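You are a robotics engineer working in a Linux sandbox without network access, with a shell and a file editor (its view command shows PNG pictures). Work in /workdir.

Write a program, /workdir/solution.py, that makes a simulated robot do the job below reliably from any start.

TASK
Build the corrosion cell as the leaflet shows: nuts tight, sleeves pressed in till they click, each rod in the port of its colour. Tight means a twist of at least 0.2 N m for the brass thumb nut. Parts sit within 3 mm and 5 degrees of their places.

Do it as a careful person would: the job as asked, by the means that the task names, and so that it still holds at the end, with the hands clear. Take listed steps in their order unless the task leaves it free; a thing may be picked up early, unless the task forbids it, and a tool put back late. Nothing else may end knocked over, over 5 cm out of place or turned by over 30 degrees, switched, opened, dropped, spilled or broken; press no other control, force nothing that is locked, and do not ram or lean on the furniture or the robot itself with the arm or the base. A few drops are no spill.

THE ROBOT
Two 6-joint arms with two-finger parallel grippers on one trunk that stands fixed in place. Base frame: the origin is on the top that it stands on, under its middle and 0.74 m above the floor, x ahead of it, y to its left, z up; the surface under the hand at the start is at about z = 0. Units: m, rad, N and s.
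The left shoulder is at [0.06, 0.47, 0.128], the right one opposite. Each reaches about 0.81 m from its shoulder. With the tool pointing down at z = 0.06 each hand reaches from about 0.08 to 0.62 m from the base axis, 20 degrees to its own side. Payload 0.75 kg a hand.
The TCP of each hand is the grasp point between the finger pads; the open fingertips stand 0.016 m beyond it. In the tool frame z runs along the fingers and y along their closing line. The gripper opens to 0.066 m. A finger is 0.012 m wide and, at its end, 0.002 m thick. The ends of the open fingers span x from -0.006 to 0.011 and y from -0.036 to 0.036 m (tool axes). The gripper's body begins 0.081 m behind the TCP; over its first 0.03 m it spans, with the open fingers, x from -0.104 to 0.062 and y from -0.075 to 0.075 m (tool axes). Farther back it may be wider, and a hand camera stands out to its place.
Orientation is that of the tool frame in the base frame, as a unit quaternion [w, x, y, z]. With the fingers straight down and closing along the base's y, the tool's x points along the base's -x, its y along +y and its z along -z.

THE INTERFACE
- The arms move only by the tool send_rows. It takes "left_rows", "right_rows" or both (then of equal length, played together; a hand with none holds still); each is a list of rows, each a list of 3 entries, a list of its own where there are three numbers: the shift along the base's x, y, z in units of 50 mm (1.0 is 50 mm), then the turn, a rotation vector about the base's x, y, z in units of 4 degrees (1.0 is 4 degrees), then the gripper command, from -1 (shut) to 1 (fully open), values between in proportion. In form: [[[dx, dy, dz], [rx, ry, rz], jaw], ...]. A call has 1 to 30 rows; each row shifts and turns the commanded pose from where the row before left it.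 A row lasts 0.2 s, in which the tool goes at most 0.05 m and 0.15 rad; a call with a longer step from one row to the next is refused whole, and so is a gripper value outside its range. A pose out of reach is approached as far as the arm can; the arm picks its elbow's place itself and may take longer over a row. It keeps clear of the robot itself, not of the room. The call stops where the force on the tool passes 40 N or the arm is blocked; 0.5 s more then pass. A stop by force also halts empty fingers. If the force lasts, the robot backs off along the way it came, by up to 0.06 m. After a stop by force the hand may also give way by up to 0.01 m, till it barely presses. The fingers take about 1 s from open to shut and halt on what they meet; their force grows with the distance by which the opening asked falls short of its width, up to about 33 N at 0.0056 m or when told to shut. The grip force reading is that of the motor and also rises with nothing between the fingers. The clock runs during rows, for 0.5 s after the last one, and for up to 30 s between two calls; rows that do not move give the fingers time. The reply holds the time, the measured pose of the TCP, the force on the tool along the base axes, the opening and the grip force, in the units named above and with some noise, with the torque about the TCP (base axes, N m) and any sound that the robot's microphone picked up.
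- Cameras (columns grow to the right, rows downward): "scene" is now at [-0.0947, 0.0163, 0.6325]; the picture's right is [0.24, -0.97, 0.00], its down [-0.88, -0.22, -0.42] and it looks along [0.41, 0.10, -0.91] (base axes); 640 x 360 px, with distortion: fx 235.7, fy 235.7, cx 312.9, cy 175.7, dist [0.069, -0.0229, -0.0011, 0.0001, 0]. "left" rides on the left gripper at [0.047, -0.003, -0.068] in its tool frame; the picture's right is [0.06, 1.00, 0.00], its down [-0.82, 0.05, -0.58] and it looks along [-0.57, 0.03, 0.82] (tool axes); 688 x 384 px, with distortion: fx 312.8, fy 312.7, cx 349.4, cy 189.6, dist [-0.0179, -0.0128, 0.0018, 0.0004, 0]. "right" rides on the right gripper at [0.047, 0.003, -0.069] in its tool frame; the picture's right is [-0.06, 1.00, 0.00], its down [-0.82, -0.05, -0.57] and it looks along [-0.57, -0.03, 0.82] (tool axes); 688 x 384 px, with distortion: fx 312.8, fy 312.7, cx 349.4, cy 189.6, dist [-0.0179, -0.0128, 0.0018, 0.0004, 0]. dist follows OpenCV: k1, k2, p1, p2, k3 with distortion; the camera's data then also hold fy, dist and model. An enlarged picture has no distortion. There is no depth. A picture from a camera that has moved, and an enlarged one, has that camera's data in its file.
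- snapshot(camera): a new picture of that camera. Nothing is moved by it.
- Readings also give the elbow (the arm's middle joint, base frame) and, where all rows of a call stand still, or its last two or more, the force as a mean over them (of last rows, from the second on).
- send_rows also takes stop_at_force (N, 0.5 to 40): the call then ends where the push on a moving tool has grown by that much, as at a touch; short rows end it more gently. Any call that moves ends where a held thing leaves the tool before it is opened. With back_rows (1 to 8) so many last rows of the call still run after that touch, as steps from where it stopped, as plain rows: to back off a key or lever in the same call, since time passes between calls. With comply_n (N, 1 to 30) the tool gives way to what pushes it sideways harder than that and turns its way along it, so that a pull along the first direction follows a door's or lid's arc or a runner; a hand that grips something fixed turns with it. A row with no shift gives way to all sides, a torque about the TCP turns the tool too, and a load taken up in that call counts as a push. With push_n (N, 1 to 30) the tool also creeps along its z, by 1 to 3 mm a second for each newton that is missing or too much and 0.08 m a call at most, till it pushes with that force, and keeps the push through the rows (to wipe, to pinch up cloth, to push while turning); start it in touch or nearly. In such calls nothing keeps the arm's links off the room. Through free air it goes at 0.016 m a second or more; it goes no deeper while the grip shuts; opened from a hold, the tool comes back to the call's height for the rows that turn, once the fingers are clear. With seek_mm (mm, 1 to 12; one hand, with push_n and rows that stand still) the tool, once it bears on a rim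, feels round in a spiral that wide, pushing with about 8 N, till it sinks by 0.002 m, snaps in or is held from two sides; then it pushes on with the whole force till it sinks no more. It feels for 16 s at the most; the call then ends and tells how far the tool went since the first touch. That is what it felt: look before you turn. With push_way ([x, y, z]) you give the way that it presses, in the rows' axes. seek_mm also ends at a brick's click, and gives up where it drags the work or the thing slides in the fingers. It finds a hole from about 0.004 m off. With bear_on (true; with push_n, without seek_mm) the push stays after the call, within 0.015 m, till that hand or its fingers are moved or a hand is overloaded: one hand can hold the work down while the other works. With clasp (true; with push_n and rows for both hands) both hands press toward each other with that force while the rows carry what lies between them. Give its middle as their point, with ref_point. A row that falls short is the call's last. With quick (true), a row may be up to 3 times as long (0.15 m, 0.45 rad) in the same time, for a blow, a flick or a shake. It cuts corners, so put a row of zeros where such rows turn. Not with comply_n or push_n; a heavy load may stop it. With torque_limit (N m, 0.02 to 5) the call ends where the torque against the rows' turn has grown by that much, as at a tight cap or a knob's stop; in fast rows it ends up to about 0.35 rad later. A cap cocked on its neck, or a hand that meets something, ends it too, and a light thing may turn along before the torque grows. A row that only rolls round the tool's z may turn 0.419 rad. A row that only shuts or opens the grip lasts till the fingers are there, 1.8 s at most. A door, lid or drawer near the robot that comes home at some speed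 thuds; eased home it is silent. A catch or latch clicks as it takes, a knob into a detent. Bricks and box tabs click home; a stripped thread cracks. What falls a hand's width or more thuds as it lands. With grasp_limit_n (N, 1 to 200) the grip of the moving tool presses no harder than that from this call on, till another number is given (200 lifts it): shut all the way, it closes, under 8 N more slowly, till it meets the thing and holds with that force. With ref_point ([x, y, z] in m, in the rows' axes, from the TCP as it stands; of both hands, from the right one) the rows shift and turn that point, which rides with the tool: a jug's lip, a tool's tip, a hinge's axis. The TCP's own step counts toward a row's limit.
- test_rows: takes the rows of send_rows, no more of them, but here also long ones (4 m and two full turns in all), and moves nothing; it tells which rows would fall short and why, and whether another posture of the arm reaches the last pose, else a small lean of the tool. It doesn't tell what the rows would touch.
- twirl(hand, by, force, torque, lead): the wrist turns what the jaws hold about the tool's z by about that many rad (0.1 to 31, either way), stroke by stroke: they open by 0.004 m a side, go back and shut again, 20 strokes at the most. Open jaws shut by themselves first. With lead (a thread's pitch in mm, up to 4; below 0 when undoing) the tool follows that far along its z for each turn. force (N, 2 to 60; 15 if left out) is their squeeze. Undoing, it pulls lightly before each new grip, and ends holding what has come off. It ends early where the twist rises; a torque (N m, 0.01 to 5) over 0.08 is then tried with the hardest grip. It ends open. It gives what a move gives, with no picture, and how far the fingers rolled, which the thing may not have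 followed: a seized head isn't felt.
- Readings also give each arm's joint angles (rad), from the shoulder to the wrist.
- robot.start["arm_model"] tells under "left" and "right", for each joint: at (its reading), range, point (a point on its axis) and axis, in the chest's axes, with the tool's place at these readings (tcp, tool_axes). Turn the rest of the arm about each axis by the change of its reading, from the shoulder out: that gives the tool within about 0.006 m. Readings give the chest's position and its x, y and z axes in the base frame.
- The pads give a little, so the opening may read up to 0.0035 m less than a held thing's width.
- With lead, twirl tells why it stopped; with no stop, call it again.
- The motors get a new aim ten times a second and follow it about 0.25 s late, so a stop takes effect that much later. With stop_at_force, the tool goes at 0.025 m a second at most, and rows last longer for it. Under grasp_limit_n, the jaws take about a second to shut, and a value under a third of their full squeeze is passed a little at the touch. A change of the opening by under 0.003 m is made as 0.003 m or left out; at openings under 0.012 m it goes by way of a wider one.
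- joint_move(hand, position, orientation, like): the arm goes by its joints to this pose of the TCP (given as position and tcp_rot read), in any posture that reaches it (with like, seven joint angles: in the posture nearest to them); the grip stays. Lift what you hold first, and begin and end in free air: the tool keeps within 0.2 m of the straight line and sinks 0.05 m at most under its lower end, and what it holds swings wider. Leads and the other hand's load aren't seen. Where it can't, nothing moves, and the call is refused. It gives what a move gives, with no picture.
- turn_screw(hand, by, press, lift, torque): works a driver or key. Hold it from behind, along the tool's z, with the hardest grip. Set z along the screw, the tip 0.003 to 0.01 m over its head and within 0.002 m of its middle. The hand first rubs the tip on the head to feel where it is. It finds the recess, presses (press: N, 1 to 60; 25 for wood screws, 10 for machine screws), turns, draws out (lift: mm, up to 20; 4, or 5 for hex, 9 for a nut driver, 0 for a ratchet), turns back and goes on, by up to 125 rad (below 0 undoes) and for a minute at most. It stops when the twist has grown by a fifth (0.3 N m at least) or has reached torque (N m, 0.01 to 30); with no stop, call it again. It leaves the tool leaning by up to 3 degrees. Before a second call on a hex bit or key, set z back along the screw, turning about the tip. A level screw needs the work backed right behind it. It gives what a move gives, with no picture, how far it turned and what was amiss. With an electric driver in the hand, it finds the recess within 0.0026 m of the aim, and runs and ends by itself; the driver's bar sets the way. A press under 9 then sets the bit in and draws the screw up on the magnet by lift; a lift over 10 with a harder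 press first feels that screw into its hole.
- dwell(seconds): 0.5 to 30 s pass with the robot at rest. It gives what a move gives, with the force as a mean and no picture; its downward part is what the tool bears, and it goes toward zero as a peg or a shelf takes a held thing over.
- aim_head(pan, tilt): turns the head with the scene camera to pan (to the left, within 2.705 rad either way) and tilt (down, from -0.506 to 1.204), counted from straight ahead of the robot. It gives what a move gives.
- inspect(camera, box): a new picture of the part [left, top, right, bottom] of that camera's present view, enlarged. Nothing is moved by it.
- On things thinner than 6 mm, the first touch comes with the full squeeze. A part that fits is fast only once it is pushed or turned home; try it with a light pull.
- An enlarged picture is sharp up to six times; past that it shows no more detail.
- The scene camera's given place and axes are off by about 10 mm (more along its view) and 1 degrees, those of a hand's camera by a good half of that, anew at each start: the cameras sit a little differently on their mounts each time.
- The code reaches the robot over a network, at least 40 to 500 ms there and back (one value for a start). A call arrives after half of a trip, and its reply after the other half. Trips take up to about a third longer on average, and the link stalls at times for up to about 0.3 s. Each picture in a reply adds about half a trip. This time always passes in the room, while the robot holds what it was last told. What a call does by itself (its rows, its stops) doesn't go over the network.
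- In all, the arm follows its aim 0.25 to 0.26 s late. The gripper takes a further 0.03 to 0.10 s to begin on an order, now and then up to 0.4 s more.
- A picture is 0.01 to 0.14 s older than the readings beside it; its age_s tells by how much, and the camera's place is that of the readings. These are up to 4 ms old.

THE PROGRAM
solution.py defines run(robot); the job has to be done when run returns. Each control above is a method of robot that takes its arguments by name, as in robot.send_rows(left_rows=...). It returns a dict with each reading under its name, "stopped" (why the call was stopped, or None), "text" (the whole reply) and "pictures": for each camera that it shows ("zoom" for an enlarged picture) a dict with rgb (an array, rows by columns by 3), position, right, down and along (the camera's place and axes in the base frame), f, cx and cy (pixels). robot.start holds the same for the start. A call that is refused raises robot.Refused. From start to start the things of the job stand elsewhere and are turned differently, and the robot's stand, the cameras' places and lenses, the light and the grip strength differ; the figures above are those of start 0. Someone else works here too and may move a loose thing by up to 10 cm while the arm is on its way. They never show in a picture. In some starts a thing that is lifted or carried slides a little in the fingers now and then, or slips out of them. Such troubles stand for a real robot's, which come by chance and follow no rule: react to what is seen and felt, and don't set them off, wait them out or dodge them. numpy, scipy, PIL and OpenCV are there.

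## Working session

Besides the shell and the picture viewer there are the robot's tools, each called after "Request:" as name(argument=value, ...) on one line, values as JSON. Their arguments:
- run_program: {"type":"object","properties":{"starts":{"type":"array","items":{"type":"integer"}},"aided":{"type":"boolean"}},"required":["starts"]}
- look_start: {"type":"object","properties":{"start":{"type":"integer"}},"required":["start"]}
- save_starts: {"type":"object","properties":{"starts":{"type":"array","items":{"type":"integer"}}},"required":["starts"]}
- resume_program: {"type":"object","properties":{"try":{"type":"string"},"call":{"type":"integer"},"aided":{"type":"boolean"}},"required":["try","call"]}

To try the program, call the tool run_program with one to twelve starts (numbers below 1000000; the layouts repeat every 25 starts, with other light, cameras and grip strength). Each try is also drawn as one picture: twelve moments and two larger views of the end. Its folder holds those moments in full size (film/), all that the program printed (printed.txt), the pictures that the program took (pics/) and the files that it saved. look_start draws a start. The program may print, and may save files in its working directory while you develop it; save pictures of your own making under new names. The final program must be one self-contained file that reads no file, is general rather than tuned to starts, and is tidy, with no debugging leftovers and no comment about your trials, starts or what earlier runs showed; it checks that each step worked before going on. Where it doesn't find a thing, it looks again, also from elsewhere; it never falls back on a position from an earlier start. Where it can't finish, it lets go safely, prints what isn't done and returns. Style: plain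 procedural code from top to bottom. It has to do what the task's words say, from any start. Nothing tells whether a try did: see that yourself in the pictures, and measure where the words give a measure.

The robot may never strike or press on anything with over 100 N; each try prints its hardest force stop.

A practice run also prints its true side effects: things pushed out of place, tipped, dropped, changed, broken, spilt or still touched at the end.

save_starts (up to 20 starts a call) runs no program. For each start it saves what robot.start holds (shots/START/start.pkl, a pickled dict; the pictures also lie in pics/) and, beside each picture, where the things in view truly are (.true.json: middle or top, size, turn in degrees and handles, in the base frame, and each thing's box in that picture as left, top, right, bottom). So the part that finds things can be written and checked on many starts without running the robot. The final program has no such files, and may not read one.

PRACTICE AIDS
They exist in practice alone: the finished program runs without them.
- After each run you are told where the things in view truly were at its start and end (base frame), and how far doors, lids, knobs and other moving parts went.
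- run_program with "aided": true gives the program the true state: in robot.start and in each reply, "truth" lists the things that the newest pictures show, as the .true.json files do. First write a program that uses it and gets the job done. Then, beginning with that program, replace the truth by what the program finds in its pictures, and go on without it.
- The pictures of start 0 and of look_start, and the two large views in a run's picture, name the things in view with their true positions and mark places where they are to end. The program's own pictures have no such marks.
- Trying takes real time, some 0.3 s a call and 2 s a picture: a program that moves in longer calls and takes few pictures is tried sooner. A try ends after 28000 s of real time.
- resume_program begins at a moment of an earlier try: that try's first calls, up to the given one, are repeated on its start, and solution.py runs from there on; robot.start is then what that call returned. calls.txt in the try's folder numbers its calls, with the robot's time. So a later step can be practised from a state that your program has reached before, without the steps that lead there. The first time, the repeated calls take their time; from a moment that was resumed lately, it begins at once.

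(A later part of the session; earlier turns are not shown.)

```bash
cd /workdir && cat src/d_motion* src/e_look*
```

```text
# ---------------------------------------------------------------- moving

ENCODER_STEP = 2 * math.pi / 4096
DITHER = (1.6, -1.4, 1.2, -1.0, 0.8, -0.5, 0.0)
SHOULDER_JOINT = np.eye(6)[1]
STIFFNESS = np.array([43, 240, 210, 10, 30, 9])     # of the joints, in N m/rad
SMALL_PARTS = 0.018         # a route keeps above this height, for parts that have not been seen


class Trouble(Exception):
    """A step did not work out as planned."""


def new_arm(robot, side, things, sounds):
    arm = {"robot": robot, "side": side, "things": things, "sounds": sounds, "parked": False,
           "opening": FULL_OPENING, "load": None, "hold": None, "grip": None,
           "base": np.eye(4), "offsets": np.zeros(6), "bias": np.zeros(6), "drift": np.zeros(3),
           "mount": CAMERA_MOUNT[side], "fingers": CAMERA_MOUNT[side], "sightings": [],
           "tint": tint_of(robot.start["pictures"][side])}
    take_reply(arm, robot.start)
    lose_command(arm)
    return arm


def listen(arm, reply):
    for line in reply["text"].splitlines():
        if "heard" in line:
            arm["sounds"] += re.findall(r"snap|click|pop", line)
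    return reply


def clicks(arm):
    """How many push fits have been heard to click home and not to pop out again."""
    return len(arm["sounds"]) - 2 * arm["sounds"].count("pop")


def take_reply(arm, reply):
    side = arm["side"]
    q = np.array(reply[side + "_joint angles"])[[0, 1, 3, 4, 5, 6]]
    arm["q"] = np.round(q / ENCODER_STEP) * ENCODER_STEP * ((-1, 1, 1, -1, 1, -1) if side == "left" else 1)
    arm["width"] = reply[side + "_gripper_width"]
    arm["force"] = np.array(reply[side + "_ft_force"])
    arm["reply"] = reply
    return listen(arm, reply)


def hand_at(arm, q=None):
    """Where the hand truly is at these joint readings (the latest, if none are given)."""
    return arm["base"] @ forward(arm["side"], (arm["q"] if q is None else q) + arm["offsets"])


def camera_at(arm, q=None):
    return hand_at(arm, q) @ arm["mount"]


def joints_for(arm, T):
    """The joint readings that put the hand at T; None if the arm cannot take them."""
    q = backward(arm["side"], inverse(arm["base"]) @ T)
    if q is None or (q < JOINT_LOW).any() or (q > JOINT_HIGH).any():
        return None
    rail = apply(T, RAIL) - SHOULDER[arm["side"]]
    if ((np.hypot(rail[:, 0], rail[:, 1]) < KEEP_OUT) & (rail[:, 2] < 0.05)).any():
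        return None
    return q - arm["offsets"]


def need_joints(arm, T):
    q = joints_for(arm, T)
    if q is None:
        raise Trouble("a pose is out of the %s arm's reach" % arm["side"])
    return q


def strain(q):
    """How awkward a posture is: nearly stretched, twisted or close to a joint's end."""
    return (6 * max(0, 0.8 - q[2]) ** 2 + 25 * max(0, 0.56 - q[2]) + 0.3 * q[3] ** 2 + 0.02 * q[5] ** 2
            + 8 * max(0, abs(q[5]) - 2.8) + 8 * max(0, q[4] - 2.05) + 3 * max(0, 0.6 - q[4])
            + 6 * max(0, q[2] - 2.65) + 4 * max(0, -1.3 - q[1]))


def leverage(q):
    """The lever, in m, with which the arm's weight bears on its shoulder."""
    return (rot_y(q[1]) @ UPPER_ARM)[0] + 0.62 * FOREARM * math.sin(q[1] + q[2])


def friction(q):
    """How far each joint trails its command, in rad."""
    return np.array([2.5, 3.3 + 35 * abs(leverage(q)), 8, 3.3, 4.5, 2]) * 0.001


def command_for(arm, q):
    """The pose to command so that the sagging joints come to rest at q."""
    return forward(arm["side"], q - arm["bias"] - np.array([0, 68 * leverage(q) - 2, 6, 0, 2.5, 0]) * 0.001)


def lose_command(arm):
    """After a stop the arm holds about the pose that it stood in, but its command is not known exactly."""
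    arm["aim"], arm["command"], arm["sure"] = arm["q"].copy(), command_for(arm, arm["q"]), False


def regain_command(arm):
    """Sets the commanded pose outright, in free air."""
    side, arm["bias"] = arm["side"], np.zeros(6)
    T = command_for(arm, arm["aim"])
    x, y, z, w = Rotation.from_matrix(T[:3, :3]).as_quat().tolist()
    try:
        reply = arm["robot"].joint_move(hand=side, position=T[:3, 3].tolist(), orientation=[w, x, y, z],
                                        like=list(arm["reply"][side + "_joint angles"]))
        arm["sure"] = not take_reply(arm, reply)["stopped"]
    except arm["robot"].Refused:
        pass
    arm["command"] = T


def rows_between(poses, opening):
    """Rows that lead through these poses."""
    rows, jaw = [], float(np.clip(2 * opening / FULL_OPENING - 1, -1, 1))
    for A, B in zip(poses, poses[1:]):
        shift, turn = B[:3, 3] - A[:3, 3], rot_log(B[:3, :3] @ A[:3, :3].T)
        rolls = length(shift) < 1e-9 and length(np.cross(turn, A[:3, 2])) < 1e-9
        n = max(1, math.ceil(max(length(shift) / 0.048, length(turn) / (0.41 if rolls else 0.145))))
        rows += [[np.round(shift / n / 0.05, 7).tolist(), np.round(turn / n / (4 * DEG), 7).tolist(), jaw]] * n
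    return rows


def play(arm, path, **options):
    """Runs the joints through a path, a row for each step. Returns why it stopped, or None."""
    commands = [arm["command"]] + [command_for(arm, q) for q in path]
    rows, arm["parked"] = rows_between(commands, arm["opening"]), False
    for i in range(0, len(rows), 30):
        reply = take_reply(arm, arm["robot"].send_rows(**{arm["side"] + "_rows": rows[i:i + 30]}, **options))
        if reply["stopped"] or "push_n" in options or "out of reach" in reply["text"]:
            lose_command(arm)
            return reply["stopped"]
    arm["aim"], arm["command"] = np.array(path[-1]), commands[-1]
    return None


def play_freely(arm, path):
    stopped = play(arm, path)
    if stopped:
        raise Trouble("the %s arm was stopped on its way: %s" % (arm["side"], stopped))


def set_opening(arm, opening, **options):
    arm["opening"] = opening
    return play(arm, [arm["aim"]], **options)


def shut(arm, force=200):
    set_opening(arm, 0.0, grasp_limit_n=force)


def roll(arm, to, step=0.4, **options):
    """Turns the last joint alone."""
    start = arm["aim"][5]
    angles = np.linspace(start, to, 1 + math.ceil(abs(to - start) / step + 1e-6))
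    return play(arm, [np.r_[arm["aim"][:5], a] for a in angles], **options)


def learn_sag(arm, gain):
    """Takes over a share of the gap between the joints' readings and what the command should give."""
    gap = gain * (arm["q"] - arm["aim"])
    arm["aim"], arm["bias"] = arm["aim"] + gap, arm["bias"] + gap


def against_friction(start, path):
    """The path with each joint led by its friction while it moves, and centred again at the end."""
    steps = np.diff(np.vstack([start] + list(path)), axis=0)
    lead = friction(path[-1]) * np.tanh(steps * len(path) / 0.002)
    return list(np.array(path) + lead) + [path[-1] + lead[-1], path[-1]]


def straight_path(arm, A, B, step):
    shift, turn = B[:3, 3] - A[:3, 3], rot_log(B[:3, :3] @ A[:3, :3].T)
    n = max(1, math.ceil(max(length(shift) / step, length(turn) / (step * 5))))
    return [need_joints(arm, pose(A[:3, 3] + shift * t, rot_exp(turn * t) @ A[:3, :3]))
            for t in np.arange(1, n + 1) / n]


def glide(arm, T, step=0.012):
    """Moves the hand straight to T."""
    play_freely(arm, against_friction(arm["aim"], straight_path(arm, hand_at(arm, arm["aim"]), T, step)))


def lift(arm, height):
    """Raises the hand from where it stands: straight while the arm reaches, and the rest at the shoulder."""
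    T = hand_at(arm)
    straight = next(h for h in np.linspace(height, 0, 9) if h == 0 or joints_for(arm, raised(T, h)) is not None)
    if straight > 0:
        glide(arm, raised(T, straight), 0.01)
    if straight < height:
        play_freely(arm, [arm["aim"] - SHOULDER_JOINT * (height - straight) * t for t in (0.7, 1.4, 2.1)])


def settle(arm, T, level=1.0 * MM, height=1.5 * MM, tries=4):
    """Corrects the hand till it reads as being at T."""
    for attempt in range(tries):
        error = hand_at(arm)[:3, 3] - T[:3, 3]
        if length(error[:2]) < level and abs(error[2]) < height:
            return
        learn_sag(arm, 0.9 if attempt == 0 else 0.6)
        glide(arm, T)


def balls_of(arm):
    balls = hand_points(max(arm["opening"], arm["width"]))
    return balls if arm["load"] is None else np.vstack([balls, load_points(arm["load"]["kind"], arm["grip"])])


def ways_up(arm, q, gap):
    """Ever longer chains of postures that rise from q: straight where that is clear, else aslant or at the shoulder."""
    chains = [[q]]
    for height in (0.04, 0.04, 0.05, 0.06, 0.07):
        last = chains[-1][-1]
        sideways = [(0, 0)] + [polar(0.4 * height, a) for a in np.arange(6) * math.pi / 3]
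        ups = [joints_for(arm, shifted(hand_at(arm, last), (x, y, height))) for x, y in sideways]
        ups = [up for up in ups if up is not None and up[2] > 0.55 and abs(up - last).max() < 0.8]
        ups.append(last + (0, -0.12, 0, 0, min(0.1, max(0, 2.12 - last[4])), 0))
        rooms = [min(0.025, gap(up), 0.006 + gap((last + up) / 2), 0.009 + gap((3 * last + up) / 4)) for up in ups]
        chains.append(chains[-1] + [next(up for up, room in zip(ups, rooms) if room > max(rooms) - 0.003)])
    return chains


def route(arm, goal):
    """Joint waypoints to the goal that keep clear of everything, by way of raised poses where needed."""
    side, start, balls = arm["side"], arm["aim"], balls_of(arm)
    tubes, boxes = obstacles(arm["things"], [arm["load"]])
    around = np.vstack([tubes, (0, 0, -1, SMALL_PARTS, 9, -1)]), boxes
    gap = lambda q: clearance(side, q, hand_at(arm, q), balls, around)
    ends = [(hand_at(arm, q)[:3, 3], min(gap(q), 0.015) - 0.002) for q in (start, goal)]

    @functools.cache
    def is_clear(a, b, margin):
        a, b = np.array(a), np.array(b)
        n = 2 + int(length((b - a) * (0.6, 0.6, 0.45, 0.2, 0.22, 0.11)) / 0.012)
        for t in sorted(np.arange(1, n + 1) / n, key=lambda t: (t * 7.3) % 1):
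            q = a + (b - a) * t
            p = hand_at(arm, q)[:3, 3]
            if gap(q) < min([margin] + [g + 0.15 * max(0, length(p - e) - 0.02) for e, g in ends]):
                return False
        return True

    ups, downs = ways_up(arm, start, gap), ways_up(arm, goal, gap)
    for across, rising in ((0.022, 0.022), (0.022, 0.008), (0.022, 0.0), (0.01, 0.0), (0.003, -0.003)):
        for i, j in sorted(np.ndindex(6, 6), key=lambda ij: (sum(ij), abs(ij[0] - ij[1]))):
            way = ups[i] + downs[j][::-1]
            legs = [(tuple(a), tuple(b)) for a, b in zip(way, way[1:])]
            if is_clear(*legs.pop(i), across) and all(is_clear(*leg, rising) for leg in legs):
                note('route',across,rising,(i,j,[round(gap(q)*1e3) for q in way])) if rising<0.02 else 0
                return way
    raise Trouble("the %s arm finds no clear way" % side)


def travel_joints(arm, goal):
    """Goes to a posture by a clear route, easing in and out."""
    way = np.array(route(arm, goal))
    marks = [0.0]
    for a, b in zip(way, way[1:]):
        A, B = forward(arm["side"], a), forward(arm["side"], b)
        marks.append(marks[-1] + max(1e-6, length(B[:3, 3] - A[:3, 3]) / 0.04, abs(b - a).max() / 0.14))
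    n = math.ceil(marks[-1] * (1.0 if arm["load"] is None else 1.3)) + 3
    pace = np.minimum(1.0, np.minimum(np.arange(1, n + 1), np.arange(n, 0, -1)) / 3)
    at = np.cumsum(pace) / pace.sum() * marks[-1]
    path = np.stack([np.interp(at, marks, way[:, j]) for j in range(6)], 1)
    shake = [goal + (friction(goal) + 0.0015) * a for a in DITHER[2:]]
    if arm["sure"]:
        play_freely(arm, list(path[:-1]) + shake)
    else:
        play_freely(arm, path)
        regain_command(arm)
        play_freely(arm, shake)
    learn_sag(arm, 0.8)


def travel(arm, T):
    park(arm["other"])
    travel_joints(arm, need_joints(arm, T))


def park(arm):
    """Lifts the arm out of the other's way and of the scene camera's view."""
    if not arm["parked"]:
        travel_joints(arm, np.array([0.55 if arm["side"] == "left" else -0.55, -0.35, 1.5, 0.0, 1.75, 0.0]))
        arm["parked"] = True


# ---------------------------------------------------------------- the hand cameras

UPRIGHT = 0.004                 # how far, in rad, a standing part may seem to lean to a calibrated camera
LOOK = np.array([-0.31, 0.0, 0.951])    # the line of sight, in the tool's axes, that stays clear of the fingers


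def finger_mask(view, hand, opening):
    mask = np.zeros(view["size"][::-1], np.uint8)
    for s in (1, -1):
        corners = [(x * MM, s * (y * MM + opening / 2), (16 - h) * MM) for h in (0, 20, 40, 58)
                   for x in finger_section(h)[:2] for y in finger_section(h)[2:]]
        pixels = np.clip(project(view, apply(hand, corners)), -4000, 4000)
        cv2.fillConvexPoly(mask, cv2.convexHull(pixels.astype(np.int32)), 1)
    return cv2.dilate(mask, np.ones((3, 3), np.uint8), iterations=2 + int(view["f"][0] / 300))


def zoom_box(view, points, least):
    """The box of a camera's whole picture that holds these points, at least `least` pixels wide."""
    pixels = np.clip(project(view, points), 0, view["size"])
    shape = view["size"] / view["size"][0]
    span = min(view["size"][0], max(least, *((np.ptp(pixels, axis=0) + 16) / shape))) * shape
    corner = np.clip((pixels.min(0) + pixels.max(0) - span) / 2, 0, view["size"] - span)
    return [int(v) for v in (*corner, *(corner + span))]


def look(arm, points=None):
    """A calibrated view from the hand's camera, enlarged on these points if some are given."""
    side, robot = arm["side"], arm["robot"]
    box = None
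    if points is not None:
        box = zoom_box(make_view(robot.start["pictures"][side], camera_at(arm)), points, 120)
    if box is None or box[2] - box[0] > 600:
        picture = listen(arm, robot.snapshot(camera=side))["pictures"][side]
    else:
        picture = listen(arm, robot.inspect(camera=side, box=box))["pictures"]["zoom"]
    q = backward(side, given_pose(picture) @ inverse(CAMERA_MOUNT[side]))
    if q is not None and abs(q - arm["q"]).max() < 0.03:
        arm["q"] = q
    view = make_view(picture, camera_at(arm), arm["tint"])
    view["q"] = arm["q"]
    view["hidden"] = finger_mask(view, hand_at(arm), arm["width"])
    return view


def extent(kind, T, margin=0.0):
    """The corners of a box round a part."""
    r, top = MODELS[kind]["radius"] + margin, MODELS[kind]["top"]
    return apply(T, [polar(r, a) + (z,) for a in np.arange(8) * math.pi / 4 for z in (0, top)])


def finger_edges(opening):
    t = np.linspace(0.08, 0.95, 16)[:, None]
    lines = [(edge + (0, opening / 2, 0)) * (1, s, 1) for s in (1, -1) for edge in FINGER_EDGES]
    return (np.vstack([a + (b - a) * t for a, b in lines]),
            np.vstack([np.tile((b - a) / length(b - a), (len(t), 1)) for a, b in lines]))


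def calibrate_fingers(arm):
    """Finds the fingers in the hand's own camera, which sits differently on its mount each time."""
    side, views = arm["side"], []
    for opening in (0.02, FULL_OPENING):
        set_opening(arm, opening)
        picture = arm["robot"].inspect(camera=side, box=[170, 90, 530, 290])["pictures"]["zoom"]
        views.append(dict(make_view(picture, CAMERA_MOUNT[side]), edges=finger_edges(arm["width"])))
    guesses = [pose(CAMERA_MOUNT[side][:3, :3] @ (u, v, 0)) for u in (0, -0.007, 0.007) for v in (0, -0.007, 0.007)]
    T, share, _ = max((fit_edges(views, lambda T, view: view["edges"], guess, [0.007] * 3 + [0.012] * 3, 0.006, 12)
                       for guess in guesses), key=lambda fit: fit[1])
    if share < 0.6:
        return False
    arm["mount"] = arm["fingers"] = inverse(T) @ CAMERA_MOUNT[side]
    return True


def robust_fit(misfit, x, priors):
    """Gauss-Newton steps on residuals in units of their spread; large ones, but for the priors, count less."""
    for _ in range(3):
        r = misfit(x)
        J = np.stack([(misfit(x + 1e-5 * e) - r) / 1e-5 for e in np.eye(len(x))], 1)
        w = np.ones(len(r))
        for _ in range(5):
            step = np.linalg.lstsq(J * w[:, None], -r * w, rcond=None)[0]
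            w[priors:] = (1 + ((r + J @ step)[priors:] / 2.5) ** 2) ** -0.5
        x = x + step
    return x


def calibrate_arm(arm):
    """Fits the joints' offsets and the camera's mount to all sightings of large parts so far."""
    side, sightings = arm["side"], arm["sightings"]
    marks = {s["mark"]: inverse(arm["base"]) @ camera_at(arm, s["q"]) @ s["seen"] for s in sightings}
    spread = np.array([0.001, 0.006, 0.008, 0.04, 0.04, 0.04, 0.002, 0.001, 0.003, 0.005, 0.008, 0.005])

    def unpack(x):
        places = {mark: upright(T[0, 3] + d[0], T[1, 3] + d[1], 0, yaw_of(T) + d[2])
                  for (mark, T), d in zip(marks.items(), x[12:].reshape(-1, 3))}
        return x[:6], nudged(np.eye(4), x[6:12]) @ arm["fingers"], places

    def misfit(x):
        offsets, mount, places = unpack(x)
        return np.concatenate([x[:12] / spread] + [
            s["weight"] @ difference(s["seen"], inverse(forward(side, s["q"] + offsets) @ mount)
                                     @ raised(places[s["mark"]], s["z"])) for s in sightings])

    x = np.r_[arm["offsets"], difference(np.eye(4), arm["mount"] @ inverse(arm["fingers"])), np.zeros(3 * len(marks))]
    arm["offsets"], arm["mount"], places = unpack(robust_fit(misfit, x, 12))
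    return {mark: arm["base"] @ T for mark, T in places.items()}


def add_sighting(arm, view, T, covariance, mark, z=0.0):
    floor = np.diag([0.2 * MM] * 3 + [0.001] * 3) ** 2
    arm["sightings"].append({"q": view["q"], "seen": inverse(view["camera"]) @ T, "mark": mark, "z": z,
                             "weight": np.linalg.inv(np.linalg.cholesky(covariance + floor))})
    return calibrate_arm(arm)[mark]


def viewpoint(arm, target, distance, heading=0.0, pitch=0.0, margin=0.02):
    """A clear pose that has the camera look at a point, with about this heading (from the arm's own) and pitch."""
    side, balls, around = arm["side"], balls_of(arm), obstacles(arm["things"], [arm["load"]])
    wishes = [(abs(turn) + 2.5 * abs(lean) + 12 * far, turn, lean, far)
              for turn in np.arange(-9, 9) * 20 * DEG for lean in np.arange(-3, 5) * 10 * DEG for far in (0, 0.04, 0.09)]
    best = None
    for cost, turn, lean, far in sorted(wishes):
        if best is not None and cost >= best[0]:
            break
        R = tool_axes(bearing(side, target) + heading + turn, pitch + lean)
        T = pose(target - R @ (LOOK * (distance + far) + CAMERA_MOUNT[side][:3, 3]), R)
        q = joints_for(arm, T)
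        if q is not None and (best is None or cost + strain(q) < best[0]):
            if clearance(side, q, T, balls, around) > margin:
                best = (cost + strain(q), T)
    if best is None:
        raise Trouble("the %s arm finds no place to look from" % side)
    return best[1]


def screens(things, part):
    """The things near a part that may hide some of it."""
    return [(MODELS[t["kind"]]["solids"], t["pose"]) for t in things
            if t is not part and t["kind"] in MODELS and t["pose"] is not None and apart(t["pose"], part["pose"]) < 0.2]
```

```bash
cd /workdir && cat src/h_survey*; cat my/t62.py; cat my/z_hooks.py
```

```text
# ---------------------------------------------------------------- looking round

# Heading and pitch of the views from which an arm is calibrated.
CALIBRATION_VIEWS = [(0, 0), (1.7, 0.1), (0, 0.4), (-1.7, -0.15), (-2.6, -0.3)]


def reach_of(arm, T):
    return length((T[:3, 3] - SHOULDER[arm["side"]])[:2])


def nearest_arm(job, point):
    return min(job["arms"], key=lambda arm: reach_of(arm, pose(point)))


def scene_view(job):
    """The whole bench as the scene camera sees it, with the arms out of the way."""
    robot = job["robot"]
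    for arm in job["arms"]:
        park(arm)
    picture = robot.snapshot(camera="scene")["pictures"]["scene"]
    whole = make_view(picture, given_pose(picture) @ job["eye"])
    xs, ys = np.linspace(*BENCH[:2], 4), np.linspace(*BENCH[2:], 4)
    boxes = [zoom_box(whole, [(x, y, 0) for x in xs[i:i + 2] for y in ys[j:j + 2]], 107) for i, j in np.ndindex(3, 3)]
    view = mosaic([robot.inspect(camera="scene", box=box)["pictures"]["zoom"] for box in boxes], whole["camera"],
                  job["tint"])
    note('scene view',dbg(view,'scene'))
    return view


def lookouts(job):
    """From where to search the bench by hand (arm, point, heading, pitch): under the lid and behind the rack first."""
    rack, stand = the(job["things"], "rack")["pose"], the(job["things"], "stand")["pose"]
    points = [] if rack is None else [apply(rack, (0.09, y, 0)) for y in (0.06, -0.12)]
    points += [] if stand is None else [stand[:3, 3] * (1, 1, 0) + d for d in ((0.11, 0, 0), (0.05, -0.12, 0))]
    points += [np.array([x, y, 0]) for y in (-0.45, -0.18, 0.15, 0.42) for x in (0.18, 0.36, 0.54)]
    sides = [] if stand is None or loose(job["things"], "lid") else [(arm, a) for arm in job["arms"] for a in (-1.1, 1.1)]
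    return [(arm, stand[:3, 3], a, 0.3) for arm, a in sides] + [(nearest_arm(job, p), p, 0.0, 0.0) for p in points]


def search_from(job, lost, arm, point, heading, pitch):
    """Looks at a point of the bench with a hand's camera, and more closely at all that may be a lost small part.

    Returns the leads to small parts: the evidence, the name and the pose.
    """
    things, leads = job["things"], []
    try:
        place = viewpoint(arm, point, 0.28, heading, pitch, 0.04)
    except Trouble:
        return leads
    arm["opening"] = FULL_OPENING
    travel(arm, place)
    view = look(arm)
    note('search view',point*1e3,dbg(view,'search'))
    take_stock(things, view, whole=False)
    for part in lost:
        if "rod" in part["kind"] and part["pose"] is not None:
            part["pose"] = measure(arm, part, 0.012)
    for name, part in {part["name"]: part for part in lost if part["kind"] in SMALL and part["pose"] is None}.items():
        near = [p for p in stray_places(view, part, things) if length(p - view["camera"][:3, 3]) < 0.4]
        leads += [(weight, name, T) for weight, T in (see_lie(arm, part, p) for p in near) if T is not None]
    return leads


def follow_leads(things, lost, leads, least):
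    """Gives lost parts the poses of the best leads that have at least this much evidence."""
    for weight, name, T in sorted(leads, key=lambda lead: -lead[0]):
        part = next((part for part in lost if part["name"] == name and part["pose"] is None), None)
        if part is not None and weight >= least and not is_taken(things, part, T):
            part["pose"] = T


def find(job, wanted):
    """Looks for those of the wanted things that are lost: with the scene camera, then from place to place by hand."""
    things, hints, leads = job["things"], [], []
    still_lost = lambda: [thing for thing in wanted if thing["pose"] is None]
    lost = still_lost()
    if not lost:
        return
    view = scene_view(job)
    take_stock(things, view)
    for part in lost:
        if part["kind"] in SMALL and part["pose"] is not None:
            hints.append(head_of(part["kind"], part["pose"]))
            part["pose"] = None
    for part in lost:
        for place in stray_places(view, part, things)[:6] if part["kind"] in SMALL else ():
            hints += [place] if all(length(place - hint) > 0.05 for hint in hints) else []
    note('searching',[t['name'] for t in lost],np.array(hints).reshape(-1,3)[:,:2].round(2).tolist())
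    for lookout in [(nearest_arm(job, hint), hint, 0.0, 0.0) for hint in hints] + lookouts(job):
        if still_lost():
            leads += search_from(job, still_lost(), *lookout)
            follow_leads(things, lost, leads, CLEAR_EVIDENCE)
    follow_leads(things, lost, leads, 0)
    if still_lost():
        raise Trouble("not to be found: " + ", ".join(thing["name"] for thing in still_lost()))


def sight(arm, part, heading, pitch):
    """Looks at a large part from one more side, and calibrates the arm by all that it has seen."""
    kind, model = part["kind"], MODELS[part["kind"]]
    middle = apply(part["pose"], (0, 0, 0.6 * model["middle"]))
    travel(arm, viewpoint(arm, middle, 0.24 if kind == "lid" else 0.29, heading, pitch, 0.025))
    if not arm["sightings"] and not calibrate_fingers(arm):
        raise Trouble("the %s camera does not see its fingers" % arm["side"])
    T, share, _ = fit_part(look(arm), kind, part["pose"], 0.09, 0.04)
    if share > 0.4:
        view = look(arm, extent(kind, T, 0.008))
        T, share, covariance = fit_model([view], model, T, [0.01, 0.01, 0.008, 0.05, 0.05, 0.08], 0.003)
        note('sight',arm['side'],dbg(view,'cal_'+kind,(kind,T),T=T),fmt(T),'%.2f'%share,'was',fmt(part['pose']),tru(kind,T))
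    if share < 0.6:
        set_pose(arm["things"], part, None)
        raise Trouble("the %s is not where it was" % kind)
    set_pose(arm["things"], part, add_sighting(arm, view, T, covariance, kind))


def calibrate(job, arm):
    """Calibrates an arm on the stand and, if that is on its side, the lid. The second arm takes over the first's frame."""
    things = job["things"]
    stand, lid = the(things, "stand"), the(things, "lid")
    find(job, [thing for thing in things if thing["kind"] not in ("nut", "sleeve")])
    marks = [stand, lid] if nearest_arm(job, lid["pose"][:3, 3]) is arm else [stand]
    marks.sort(key=lambda part: reach_of(arm, part["pose"]) + 0.1 * (part is lid))
    known = stand["pose"] if arm["other"]["sightings"] else None
    arm["sightings"] = []
    for part, views in zip(marks, (CALIBRATION_VIEWS, CALIBRATION_VIEWS[:2])):
        for heading, pitch in views:
            sight(arm, part, heading, pitch)
    if known is not None:
        arm["base"] = known @ inverse(stand["pose"]) @ arm["base"]
    places = calibrate_arm(arm)
    misses = [length((camera_at(arm, s["q"]) @ s["seen"] - places[s["mark"]])[:3, 3]) for s in arm["sightings"]]
    note('calibrated',arm['side'],np.array(misses)*1e3,'offsets',arm['offsets']*1e3,'base',fmt(arm['base']))
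    if max(misses) > 0.003 or apart(arm["base"], np.eye(4)) > 0.07:
        for other in job["arms"]:
            other["sightings"], other["base"] = [], np.eye(4)
        raise Trouble("the %s arm's views do not agree" % arm["side"])
    for kind, T in places.items():
        set_pose(things, the(things, kind), T)


def range_scene_camera(job):
    """Finds how far the scene camera is off along its view, by the size of the large round parts, and takes stock."""
    job["eye"] = np.eye(4)
    view = scene_view(job)

    def score(eye):
        moved, total = dict(view, camera=view["camera"] @ eye), 0.0
        for kind in ("stand", "gasket", "lid"):
            plain = dict(MODELS[kind], rims=MODELS[kind]["rims"][:2], flanks=[])
            fits = [search_model(moved, plain, upright(*place), 0.02, [0.004] * 3 + [0.025, 0.025, 0])[0]
                    for place in spots(moved, kind, 2, 0.0)]
            total += max([share - abs(T[2, 3]) / 0.05 for T, share, _ in fits], default=0.0)
        return total

    job["eye"] = max((pose((0, 0, 0.015 * k)) for k in sorted(range(-4, 5), key=abs)), key=score)
    note('range',job['eye'][2,3])
    take_stock(job["things"], dict(view, camera=view["camera"] @ job["eye"]))


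def calibrate_scene_camera(job):
    """Sets the scene camera right by the stand and the lid, and finds everything else again."""
    things, view = job["things"], scene_view(job)
    points, pixels = [], []
    for kind in KEYED:
        T, share, _ = fit_part(view, kind, the(things, kind)["pose"], 0.09, 0.04)
        if share < 0.6:
            set_pose(things, the(things, kind), None)
            raise Trouble("the %s is not where it was" % kind)
        edge = outline(MODELS[kind], T, view)[0][::20]
        points.append(apply(the(things, kind)["pose"], edge))
        pixels.append(project(view, apply(T, edge)))

    def misfit(x):
        error = project(dict(view, camera=nudged(view["camera"], x)), np.vstack(points)) - np.vstack(pixels)
        return np.r_[x / 0.015, error.ravel() / 1.5]

    x = robust_fit(misfit, robust_fit(misfit, np.zeros(6), 6), 6)
    note('eye',x*1e3,'misfit %.2f'%(1.5*abs(misfit(x)[6:]).max()))
    if abs(misfit(x)[6:]).max() > 3:
        the(things, "lid")["pose"] = None
        raise Trouble("the scene camera and the hands' cameras do not agree")
    job["eye"] = nudged(job["eye"], x)
    for thing in things:
        thing["doubt"], thing["pose"] = 0.0, thing["pose"] if thing["kind"] in KEYED else None
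    take_stock(things, dict(view, camera=nudged(view["camera"], x)))
    note('stock',*['\n   %s %s %s'%(t['name'],t['pose'] is not None and fmt(t['pose']),t['pose'] is not None and tru(t['kind'],t['pose'])) for t in things])


def calibrate_all(job):
    """Calibrates both arms and the scene camera."""
    for arm in job["arms"]:
        arm["sightings"], arm["base"] = [], np.eye(4)
    range_scene_camera(job)
    for arm in job["arms"]:
        calibrate(job, arm)
    calibrate_scene_camera(job)
exec(open('/workdir/my/dev.py').read())
def note(*a): pass
d=pickle.load(open('runs/040_start63/states/269.pkl','rb')); job=d['job']; th=job['things']
part=loose(th,'nut')[0]; print(fmt(part['pose']))
for t in th:
    if t['pose'] is not None and apart(t['pose'],part['pose'])<0.25: print(t['name'],fmt(t['pose']))
the(th,'leaflet')['doubt']=-SPARE
around=obstacles(th,[part]); hold=HANDLING['nut']; T=part['pose']; R=[]
for arm in job['arms']:
  for h in np.arange(72)*5*DEG:
    for p in np.arange(-22,23)*2.5*DEG:
        G=grasp_pose(T,hold,h,p); P=[G,backed_off(G,HOVER)]; Q=[joints_for(arm,x) for x in P]
        if any(q is None for q in Q): continue
        g=[clearance(arm['side'],q,x,hand_points(hold['opening']),around) for q,x in zip(Q,P)]
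        R.append((round(min(g)*1e3,1),arm['side'],round(h/DEG),round(p/DEG,1),round(max(map(strain,Q)),1),np.round(np.array(g)*1e3,1)))
for r in sorted(R,key=lambda r:-r[0])[:14]: print(r)
# ---- development hooks (not part of the final program)
import os as _os, pickle as _pk, time as _time, traceback as _tb
np.set_printoptions(precision=2,suppress=True,linewidth=200)
_LOG=open('log.txt','w'); _os.makedirs('dbg',exist_ok=True); _os.makedirs('states',exist_ok=True)
_S={'calls':0,'clock':0,'n':0,'t0':_time.time(),'truth':None}
def note(*a): print('[%d|%.0f|%.0f]'%(_S['calls'],_S['clock'],_time.time()-_S['t0']),*a,file=_LOG,flush=True)
def fmt(T): return '(%.1f %.1f %.1f | tilt %.1f %.1f yaw %.1f)'%(*(T[:3,3]*1000),T[0,2]/DEG,T[1,2]/DEG,yaw_of(T)/DEG)
def tru(kind,T):
    w={'rod':'electrode','long rod':'electrode'}.get(kind,kind); c=[t for t in _S['truth'] or [] if t['name'].split()[-1] in (w,kind.split()[-1])]
    if not c: return ''
    t=min(c,key=lambda t:length(np.subtract(t['centre'][:2],T[:2,3])))
    return 'TRUE %.0f %.0f z %.0f..%.0f yaw %s'%(t['centre'][0]*1e3,t['centre'][1]*1e3,t['foot_top_z'][0]*1e3,t['foot_top_z'][1]*1e3,t.get('yaw')) if length(np.subtract(t['centre'][:2],T[:2,3]))<0.06 else ''
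class Wrap:
    def __init__(s,rb): s.rb=rb; s.start=rb.start; s.Refused=rb.Refused
    def __getattr__(s,name):
        def call(**k):
            r=getattr(s.rb,name)(**k); _S['calls']+=1; _S['clock']=r.get('clock',_S['clock'])
            if r.get('truth'): _S['truth']=r['truth']
            extra=[l for l in r['text'].split('\n') if not l.startswith(('clock','left_','right_','chest','head pan','left joints allow','right joints allow','taken')) and 'times; it has' not in l]
            if name not in('snapshot','inspect','joint_move') and (r['stopped'] or 'heard' in r['text'] or 'out of reach' in r['text'] or 'push_n' in k):
                h=k.get('hand') or ('left' if 'left_rows' in k else 'right')
                note('   >',name,'F',r.get(h+'_ft_force'),'w',r.get(h+'_gripper_width'),'|',' / '.join(extra)[:420])
            return r
        return call
def _draw(view,P):
    im=np.ascontiguousarray((255*(np.clip(view['rgb'][:,:,::-1],0,255)/255)**0.8).astype(np.uint8))
    for k,pts in enumerate(P):
        for u in project(view,pts):
            if abs(u).max()<3000: cv2.circle(im,tuple(int(v) for v in u*8),7,[(255,0,255),(0,255,255),(255,255,0)][k%3],-1,cv2.LINE_AA,3)
    return im
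def dbg(view,name,*items,others=(),**extra):
    _S['n']+=1; f='dbg/%03d_%s'%(_S['n'],name.replace(' ','_'))
    cv2.imwrite(f+'.jpg',_draw(view,[apply(T,outline(MODELS[k],T,view,others,7)[0]) for k,T in items]))
    d={k:v for k,v in view.items() if k not in('rgb','raw','hidden','hsv')}; d['pic']={k:v for k,v in view['raw'].items() if k!='rgb'}
    d['jpg']=cv2.imencode('.jpg',np.clip(view['raw']['rgb'],0,255).astype(np.uint8),[cv2.IMWRITE_JPEG_QUALITY,97])[1]; d['hidden']=None if view['hidden'] is None else cv2.imencode('.png',view['hidden'])[1]; d.update(extra,others=others)
    _pk.dump(d,open(f+'.pkl','wb'))
    return '#%d'%_S['n']
_make_view=make_view
def make_view(picture,camera,tint=None):
    v=_make_view(picture,camera,tint); v["raw"]=picture; v["tint"]=tint; return v
def checkpoint(job):
    rb=job['robot']
    for o in [job]+job['arms']: o['robot']=None
    _pk.dump(dict(job=job,calls=_S['calls'],pictures={k:dict(p,rgb=p['rgb'][:,:,:1]*0) for k,p in rb.start['pictures'].items()}),open('states/%d.pkl'%_S['calls'],'wb'))
    for o in [job]+job['arms']: o['robot']=rb
    return ''
def trouble_picture(job):
    return _tb.format_exc().strip().split('\n')[-3].strip()[-60:]
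def load_state(path,robot):
    pass
    d=_pk.load(open(path,'rb')); _S['calls']=d['calls']; robot.start=dict(robot.start,pictures=d['pictures']); job=d['job']
    for o in [job]+job['arms']: o['robot']=robot
    for t in job['things']: t.setdefault('tried',[])
    return job
_run=run
def run(robot):
    try: _run(Wrap(robot))
    finally: note('END','rss %.0f MB cpu %.0f'%(_res.getrusage(0).ru_maxrss/1e3,_time.process_time())); print('calls',_S['calls'],'clock %.0f'%_S['clock'],'real %.0f'%(_time.time()-_S['t0']))
import resource as _res
_end=note
```

```bash
cd /workdir && cat my/lg.sh; W=230 my/lg.sh 040_start50 240 430 'STEP|UPRIGHT|measure|regrip|turned|span|>' | head -120
```

```text
#!/bin/bash
# lg.sh rundir from to [pattern]  -> compact log lines between two call numbers
awk -F'[][|]' -v a=${2:-0} -v b=${3:-99999} '/^\[/{c=$2} c>=a&&c<=b' /workdir/runs/$(cd /workdir/runs; ls -d $1 2>/dev/null || ls -d $1*)/log.txt | grep -v '  spot\|  placing\|span\|torque grew' | grep -E "${4:-.}" | sed -E 's/ TRUE/ T/g; s/\| tilt/|/g; s/^\[([0-9]+)\|[0-9]+\|[0-9]+\]/\1/; s/ was \([^)]*\)//; s/ +/ /g; s/yaw //g; s/-0\.0 /0 /g; s/ 0\.0 / 0 /g' | cut -c1-${W:-170}
245 measure lid #63 (155.1 -62.6 93.7 | -0.1 0 25.2) 0.98 
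246 measure nut #64 (143.9 -126.2 111.0 | 0 0.0 5.2) 0.81 
246 STEP run_down [] 
246 UPRIGHT nut right 70.5197029092097 0 0.7149530842417026
248 measure lid #65 (154.9 -63.0 94.0 | 0.1 0.3 25.3) 1.00 
254 regrip [-0.02 0.61 -0.32] 0.0266 12.6
255 turned 5.19 of 5.20 {} lag 12.2 torque 0.09 [1.1 0.3 0. ] [ 3.53 -2.94 0.71]
259 regrip [ 4.08 -1.42 1.16] 0.0264 11.3
260 turned 5.19 of 5.20 {} lag 15.2 torque 0.02 [1.9 3.6 0. ] [ 1.97 -0.42 1.75]
264 regrip [ 3.99 -1.66 1.55] 0.0266 13.0
265 turned 5.19 of 5.20 {} lag 13.7 torque 0.07 [ 0.6 -5. -2.4] [ 2.66 -1.17 1.87]
270 regrip [ 3.95 -1.77 -0.05] 0.0264 11.6
271 turned 5.19 of 5.20 {} lag 5.9 torque 0.04 [-0.6 -2.4 0.4] [ 3.04 -1.62 0.08]
274 regrip [ 3.61 -1.83 0.08] 0.0264 13.1
275 turned 5.19 of 5.20 {} lag 10.6 torque 0.02 [1. 0.1 0.3] [ 3.04 -1.62 1.11]
278 regrip [ 2.25 -2.32 1.11] 0.0264 11.9
279 turned 5.18 of 5.20 {} lag 10.6 torque 0.07 [-1.1 -4.8 -0.8] [ 3.4 -2.41 2.15]
281 STEP run_down [] 
281 UPRIGHT nut right 84.99594104623866 0 0.8207257586784577
283 measure lid #66 (155.9 -65.2 93.9 | -0.1 0 23.5) 0.89 
289 regrip [ 1.44 -0.32 -0.77] 0.0264 12.0
290 turned 3.38 of 3.40 {} lag 12.2 torque 0.05 [-0.8 0.5 -1.5] [-1.7 1.61 0.37]
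293 regrip [-0.6 -0.34 0.36] 0.0264 12.0
294 turned 3.39 of 3.40 {} lag 7.6 torque 0.02 [0.2 4.7 0.5] [-0.53 -0.44 0.58]
297 regrip [-0.63 -0.74 0.58] 0.0264 11.6
298 turned 3.38 of 3.40 {} lag 13.7 torque 0.05 [-0.1 -0.6 0.2] [-1.21 -0.48 0.81]
302 regrip [-0.56 -0.75 1.26] 0.0264 12.0
303 turned 3.39 of 3.40 {} lag 6.0 torque 0.09 [-0.2 0.4 -0.5] [-1.21 -0.48 1.48]
307 regrip [-0.66 -1.03 -0.09] 0.0264 11.0
308 turned 3.38 of 3.40 {} lag 15.2 torque 0.06 [ 0. 1. -1.5] [-1.77 -0.01 0.58]
311 regrip [-1.19 -0.27 1.7 ] 0.0264 11.6
312 turned 3.39 of 3.40 {} lag 12.2 torque 0.05 [0.3 2.1 0. ] [-1.23 -0.67 1.26]
316 regrip [-1.22 -0.57 1.03] 0.0266 12.4
317 turned 3.38 of 3.40 {} lag 13.7 torque 0.06 [-1.4 0.8 0.1] [-1.2 -0.37 1.25]
321 regrip [-0.6 -1.24 1.7 ] 0.0264 12.8
322 turned 3.38 of 3.40 {} lag 13.7 torque 0.05 [-0.1 0.8 0.3] [-1.12 -0.37 1.93]
326 regrip [-0.66 -1.03 1.25] 0.0264 12.0
327 turned 3.38 of 3.40 {} lag 15.2 torque 0.02 [ 0. 4.6 -0.5] [-1.13 -0.47 1.48]
331 regrip [-0.66 -1.03 1.25] 0.0264 12.1
332 turned 1.19 of 1.20 {} lag 9.8 torque 0.06 [-0.9 -3.9 0.4] [-1.93 -0.92 1.49]
334 STEP run_down [] 
334 UPRIGHT nut right 76.32515296042318 0 0.7149530842417026
336 measure lid #67 (155.3 -65.9 93.8 | -0.1 0 24.7) 0.97 
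342 regrip [1.33 1.04 0.33] 0.0264 12.2
343 turned 5.19 of 5.20 {} lag 10.6 torque 0.03 [1.5 4.8 0.7] [0.92 1.46 1.36]
346 regrip [0.21 1. 1.36] 0.0264 11.8
347 turned 5.19 of 5.20 {} lag 12.2 torque 0.07 [0.9 1.8 0.2] [0.7 0.58 1.52]
351 regrip [-0.5 0.56 1.52] 0.0264 11.9
352 turned 5.19 of 5.20 {} lag 15.2 torque 0.03 [ 0.6 2. -0.1] [1.19 0.47 2.01]
356 regrip [0.07 0.43 2.01] 0.0264 11.9
357 turned 5.19 of 5.20 {} lag 12.2 torque 0.04 [-1. -0.3 -0.2] [0.14 0.73 3.04]
361 regrip [0.15 0.74 0.35] 0.0266 12.1
362 turned 5.18 of 5.20 {} lag 16.8 torque 0.08 [0.8 2.3 0.6] [0.7 0.92 1.39]
366 regrip [-0. 0.15 1.38] 0.0264 12.1
367 turned 5.18 of 5.20 {} lag 16.8 torque 0.09 [1.1 1.8 1. ] [1.19 0.48 2.42]
369 STEP snug_down [] 
369 UPRIGHT nut right 70.29954061979588 0 1.2814578578352271
371 measure lid #68 (154.9 -66.2 94.1 | 0.1 0.3 24.8) 1.00 
378 regrip [-1. -0.09 -1.82] 0.0259 32.7
379 turned 5.18 of 5.20 {'torque_limit': 0.1} lag 15.2 torque 0.09 [-0.2 -6. -0.3] [ 3.72 -5.49 -1.21]
382 regrip [ 4.61 -3.1 -0.79] 0.0259 33.0
383 turned 2.44 of 5.20 {'torque_limit': 0.1} lag 0 torque -0.18 [-0.4 0.8 0.2] [ 3.65 -5.13 -0.24]
385 STEP snug_down [] 
385 UPRIGHT nut left -85.59849766249881 0 1.2986441230912231
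391 measure lid #69 (157.3 -68.4 94.0 | 0.5 0.2 22.4) 0.99 
398 regrip [-1.05 0.38 -1.69] 0.0262 32.8
399 turned 2.94 of 2.95 {'torque_limit': 0.1} lag 10.7 torque 0.03 [ 0.9 -9.6 2.3] [-0.92 0.62 -1.52]
402 regrip [-1. -0. 2.15] 0.0259 32.8
403 turned 1.66 of 2.95 {'torque_limit': 0.1} lag 0 torque -0.07 [-0.4 6.2 -0.2] [-1.06 0.44 2.46]
405 STEP snug_down [] 
405 UPRIGHT nut right 76.20191059950098 0 1.2817082156431086
410 measure lid #70 (156.3 -68.3 93.8 | 0.1 0.1 21.9) 0.98 
415 regrip [ 0.79 -0.33 -0.6 ] 0.0259 33.4
416 turned 5.19 of 5.20 {'torque_limit': 0.1} lag 3.0 torque 0.04 [ 1.1 -1.1 -0.5] [ 2.3 -0.88 -1.07]
419 regrip [ 0.1 0.14 -0.64] 0.0259 32.4
420 turned 0.65 of 5.20 {'torque_limit': 0.1} lag 0 torque -0.11 [-0.6 1.2 4. ] [-0.15 0.35 -0.8 ]
422 STEP tighten [] 
422 UPRIGHT nut right 69.80640133082588 0 1.5391289084175268
426 measure lid #71 (156.6 -68.9 94.2 | 0.2 0.4 21.8) 1.00 
```

```bash
cd /workdir && W=230 my/lg.sh 040_start55 0 60 '.' | head -40; ls runs/040_start55/pics | head -40; head -40 runs/040_start55/calls.txt | cut -c1-200
```

```text
0 STEP clear_the_view [] 
8 STEP calibrate_all [] 
18 scene view #1
18 range 0.0
18 rods [0.9 0.92 0.92 0.89 0.91 0.86]
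23 TROUBLE the right camera does not see its fingers File "solution.py", line 1826, in sight
25 STEP calibrate_all [] 
36 scene view #2
36 range 0.0
43 sight right #3 (173.9 -12.0 -4.8 | -0.1 3.9 105.4) 0.92 
46 sight right #4 (169.7 20.1 1.1 | 0.3 0.7 -19.3) 0.85 
49 sight right #5 (170.4 20.5 0.1 | 0.1 0 -16.2) 0.88 
52 sight right #6 (171.2 20.7 0 | -0.4 0.2 -15.9) 0.92 
55 sight right #7 (170.0 21.2 0 | -0.2 0.1 -15.7) 0.94 
55 calibrated right [0.48 0.49 0.64 0.23 0.09] offsets [ 0. 0. -9.9 22.46 -61.92 -60.36] base (0.0 0 0.0 | 0 0.0 0.0)
000_left.json
000_left.png
000_right.json
000_right.png
000_scene.json
000_scene.png
011_scene.json
011_scene.png
012_zoom.json
012_zoom.png
013_zoom.json
013_zoom.png
014_zoom.json
014_zoom.png
015_zoom.json
015_zoom.png
016_zoom.json
016_zoom.png
017_zoom.json
017_zoom.png
018_zoom.json
018_zoom.png
019_zoom.json
019_zoom.png
020_zoom.json
020_zoom.png
024_zoom.json
024_zoom.png
026_zoom.json
026_zoom.png
032_scene.json
032_scene.png
033_zoom.json
033_zoom.png
034_zoom.json
034_zoom.png
035_zoom.json
035_zoom.png
036_zoom.json
036_zoom.png
1 3.1 s send_rows
2 4.0 s joint_move
3 5.6 s send_rows
4 6.9 s send_rows
5 9.2 s send_rows
6 10.0 s joint_move
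7 11.7 s send_rows
8 12.8 s aim_head
9 13.0 s snapshot
10 13.2 s inspect
11 13.4 s inspect
12 13.6 s inspect
13 13.8 s inspect
14 13.9 s inspect
15 14.1 s inspect
16 14.3 s inspect
17 14.6 s inspect
18 14.8 s inspect
19 45.5 s send_rows
20 47.0 s send_rows
21 47.1 s inspect
22 48.6 s send_rows
23 48.7 s inspect
24 50.0 s send_rows
25 52.2 s send_rows
26 58.4 s send_rows
27 58.5 s snapshot
28 58.7 s inspect
29 58.9 s inspect
30 59.1 s inspect
31 59.3 s inspect
32 59.6 s inspect
33 59.8 s inspect
34 59.9 s inspect
35 60.1 s inspect
36 60.3 s inspect
37 80.6 s send_rows
38 82.0 s send_rows
39 82.1 s inspect
40 83.6 s send_rows
```

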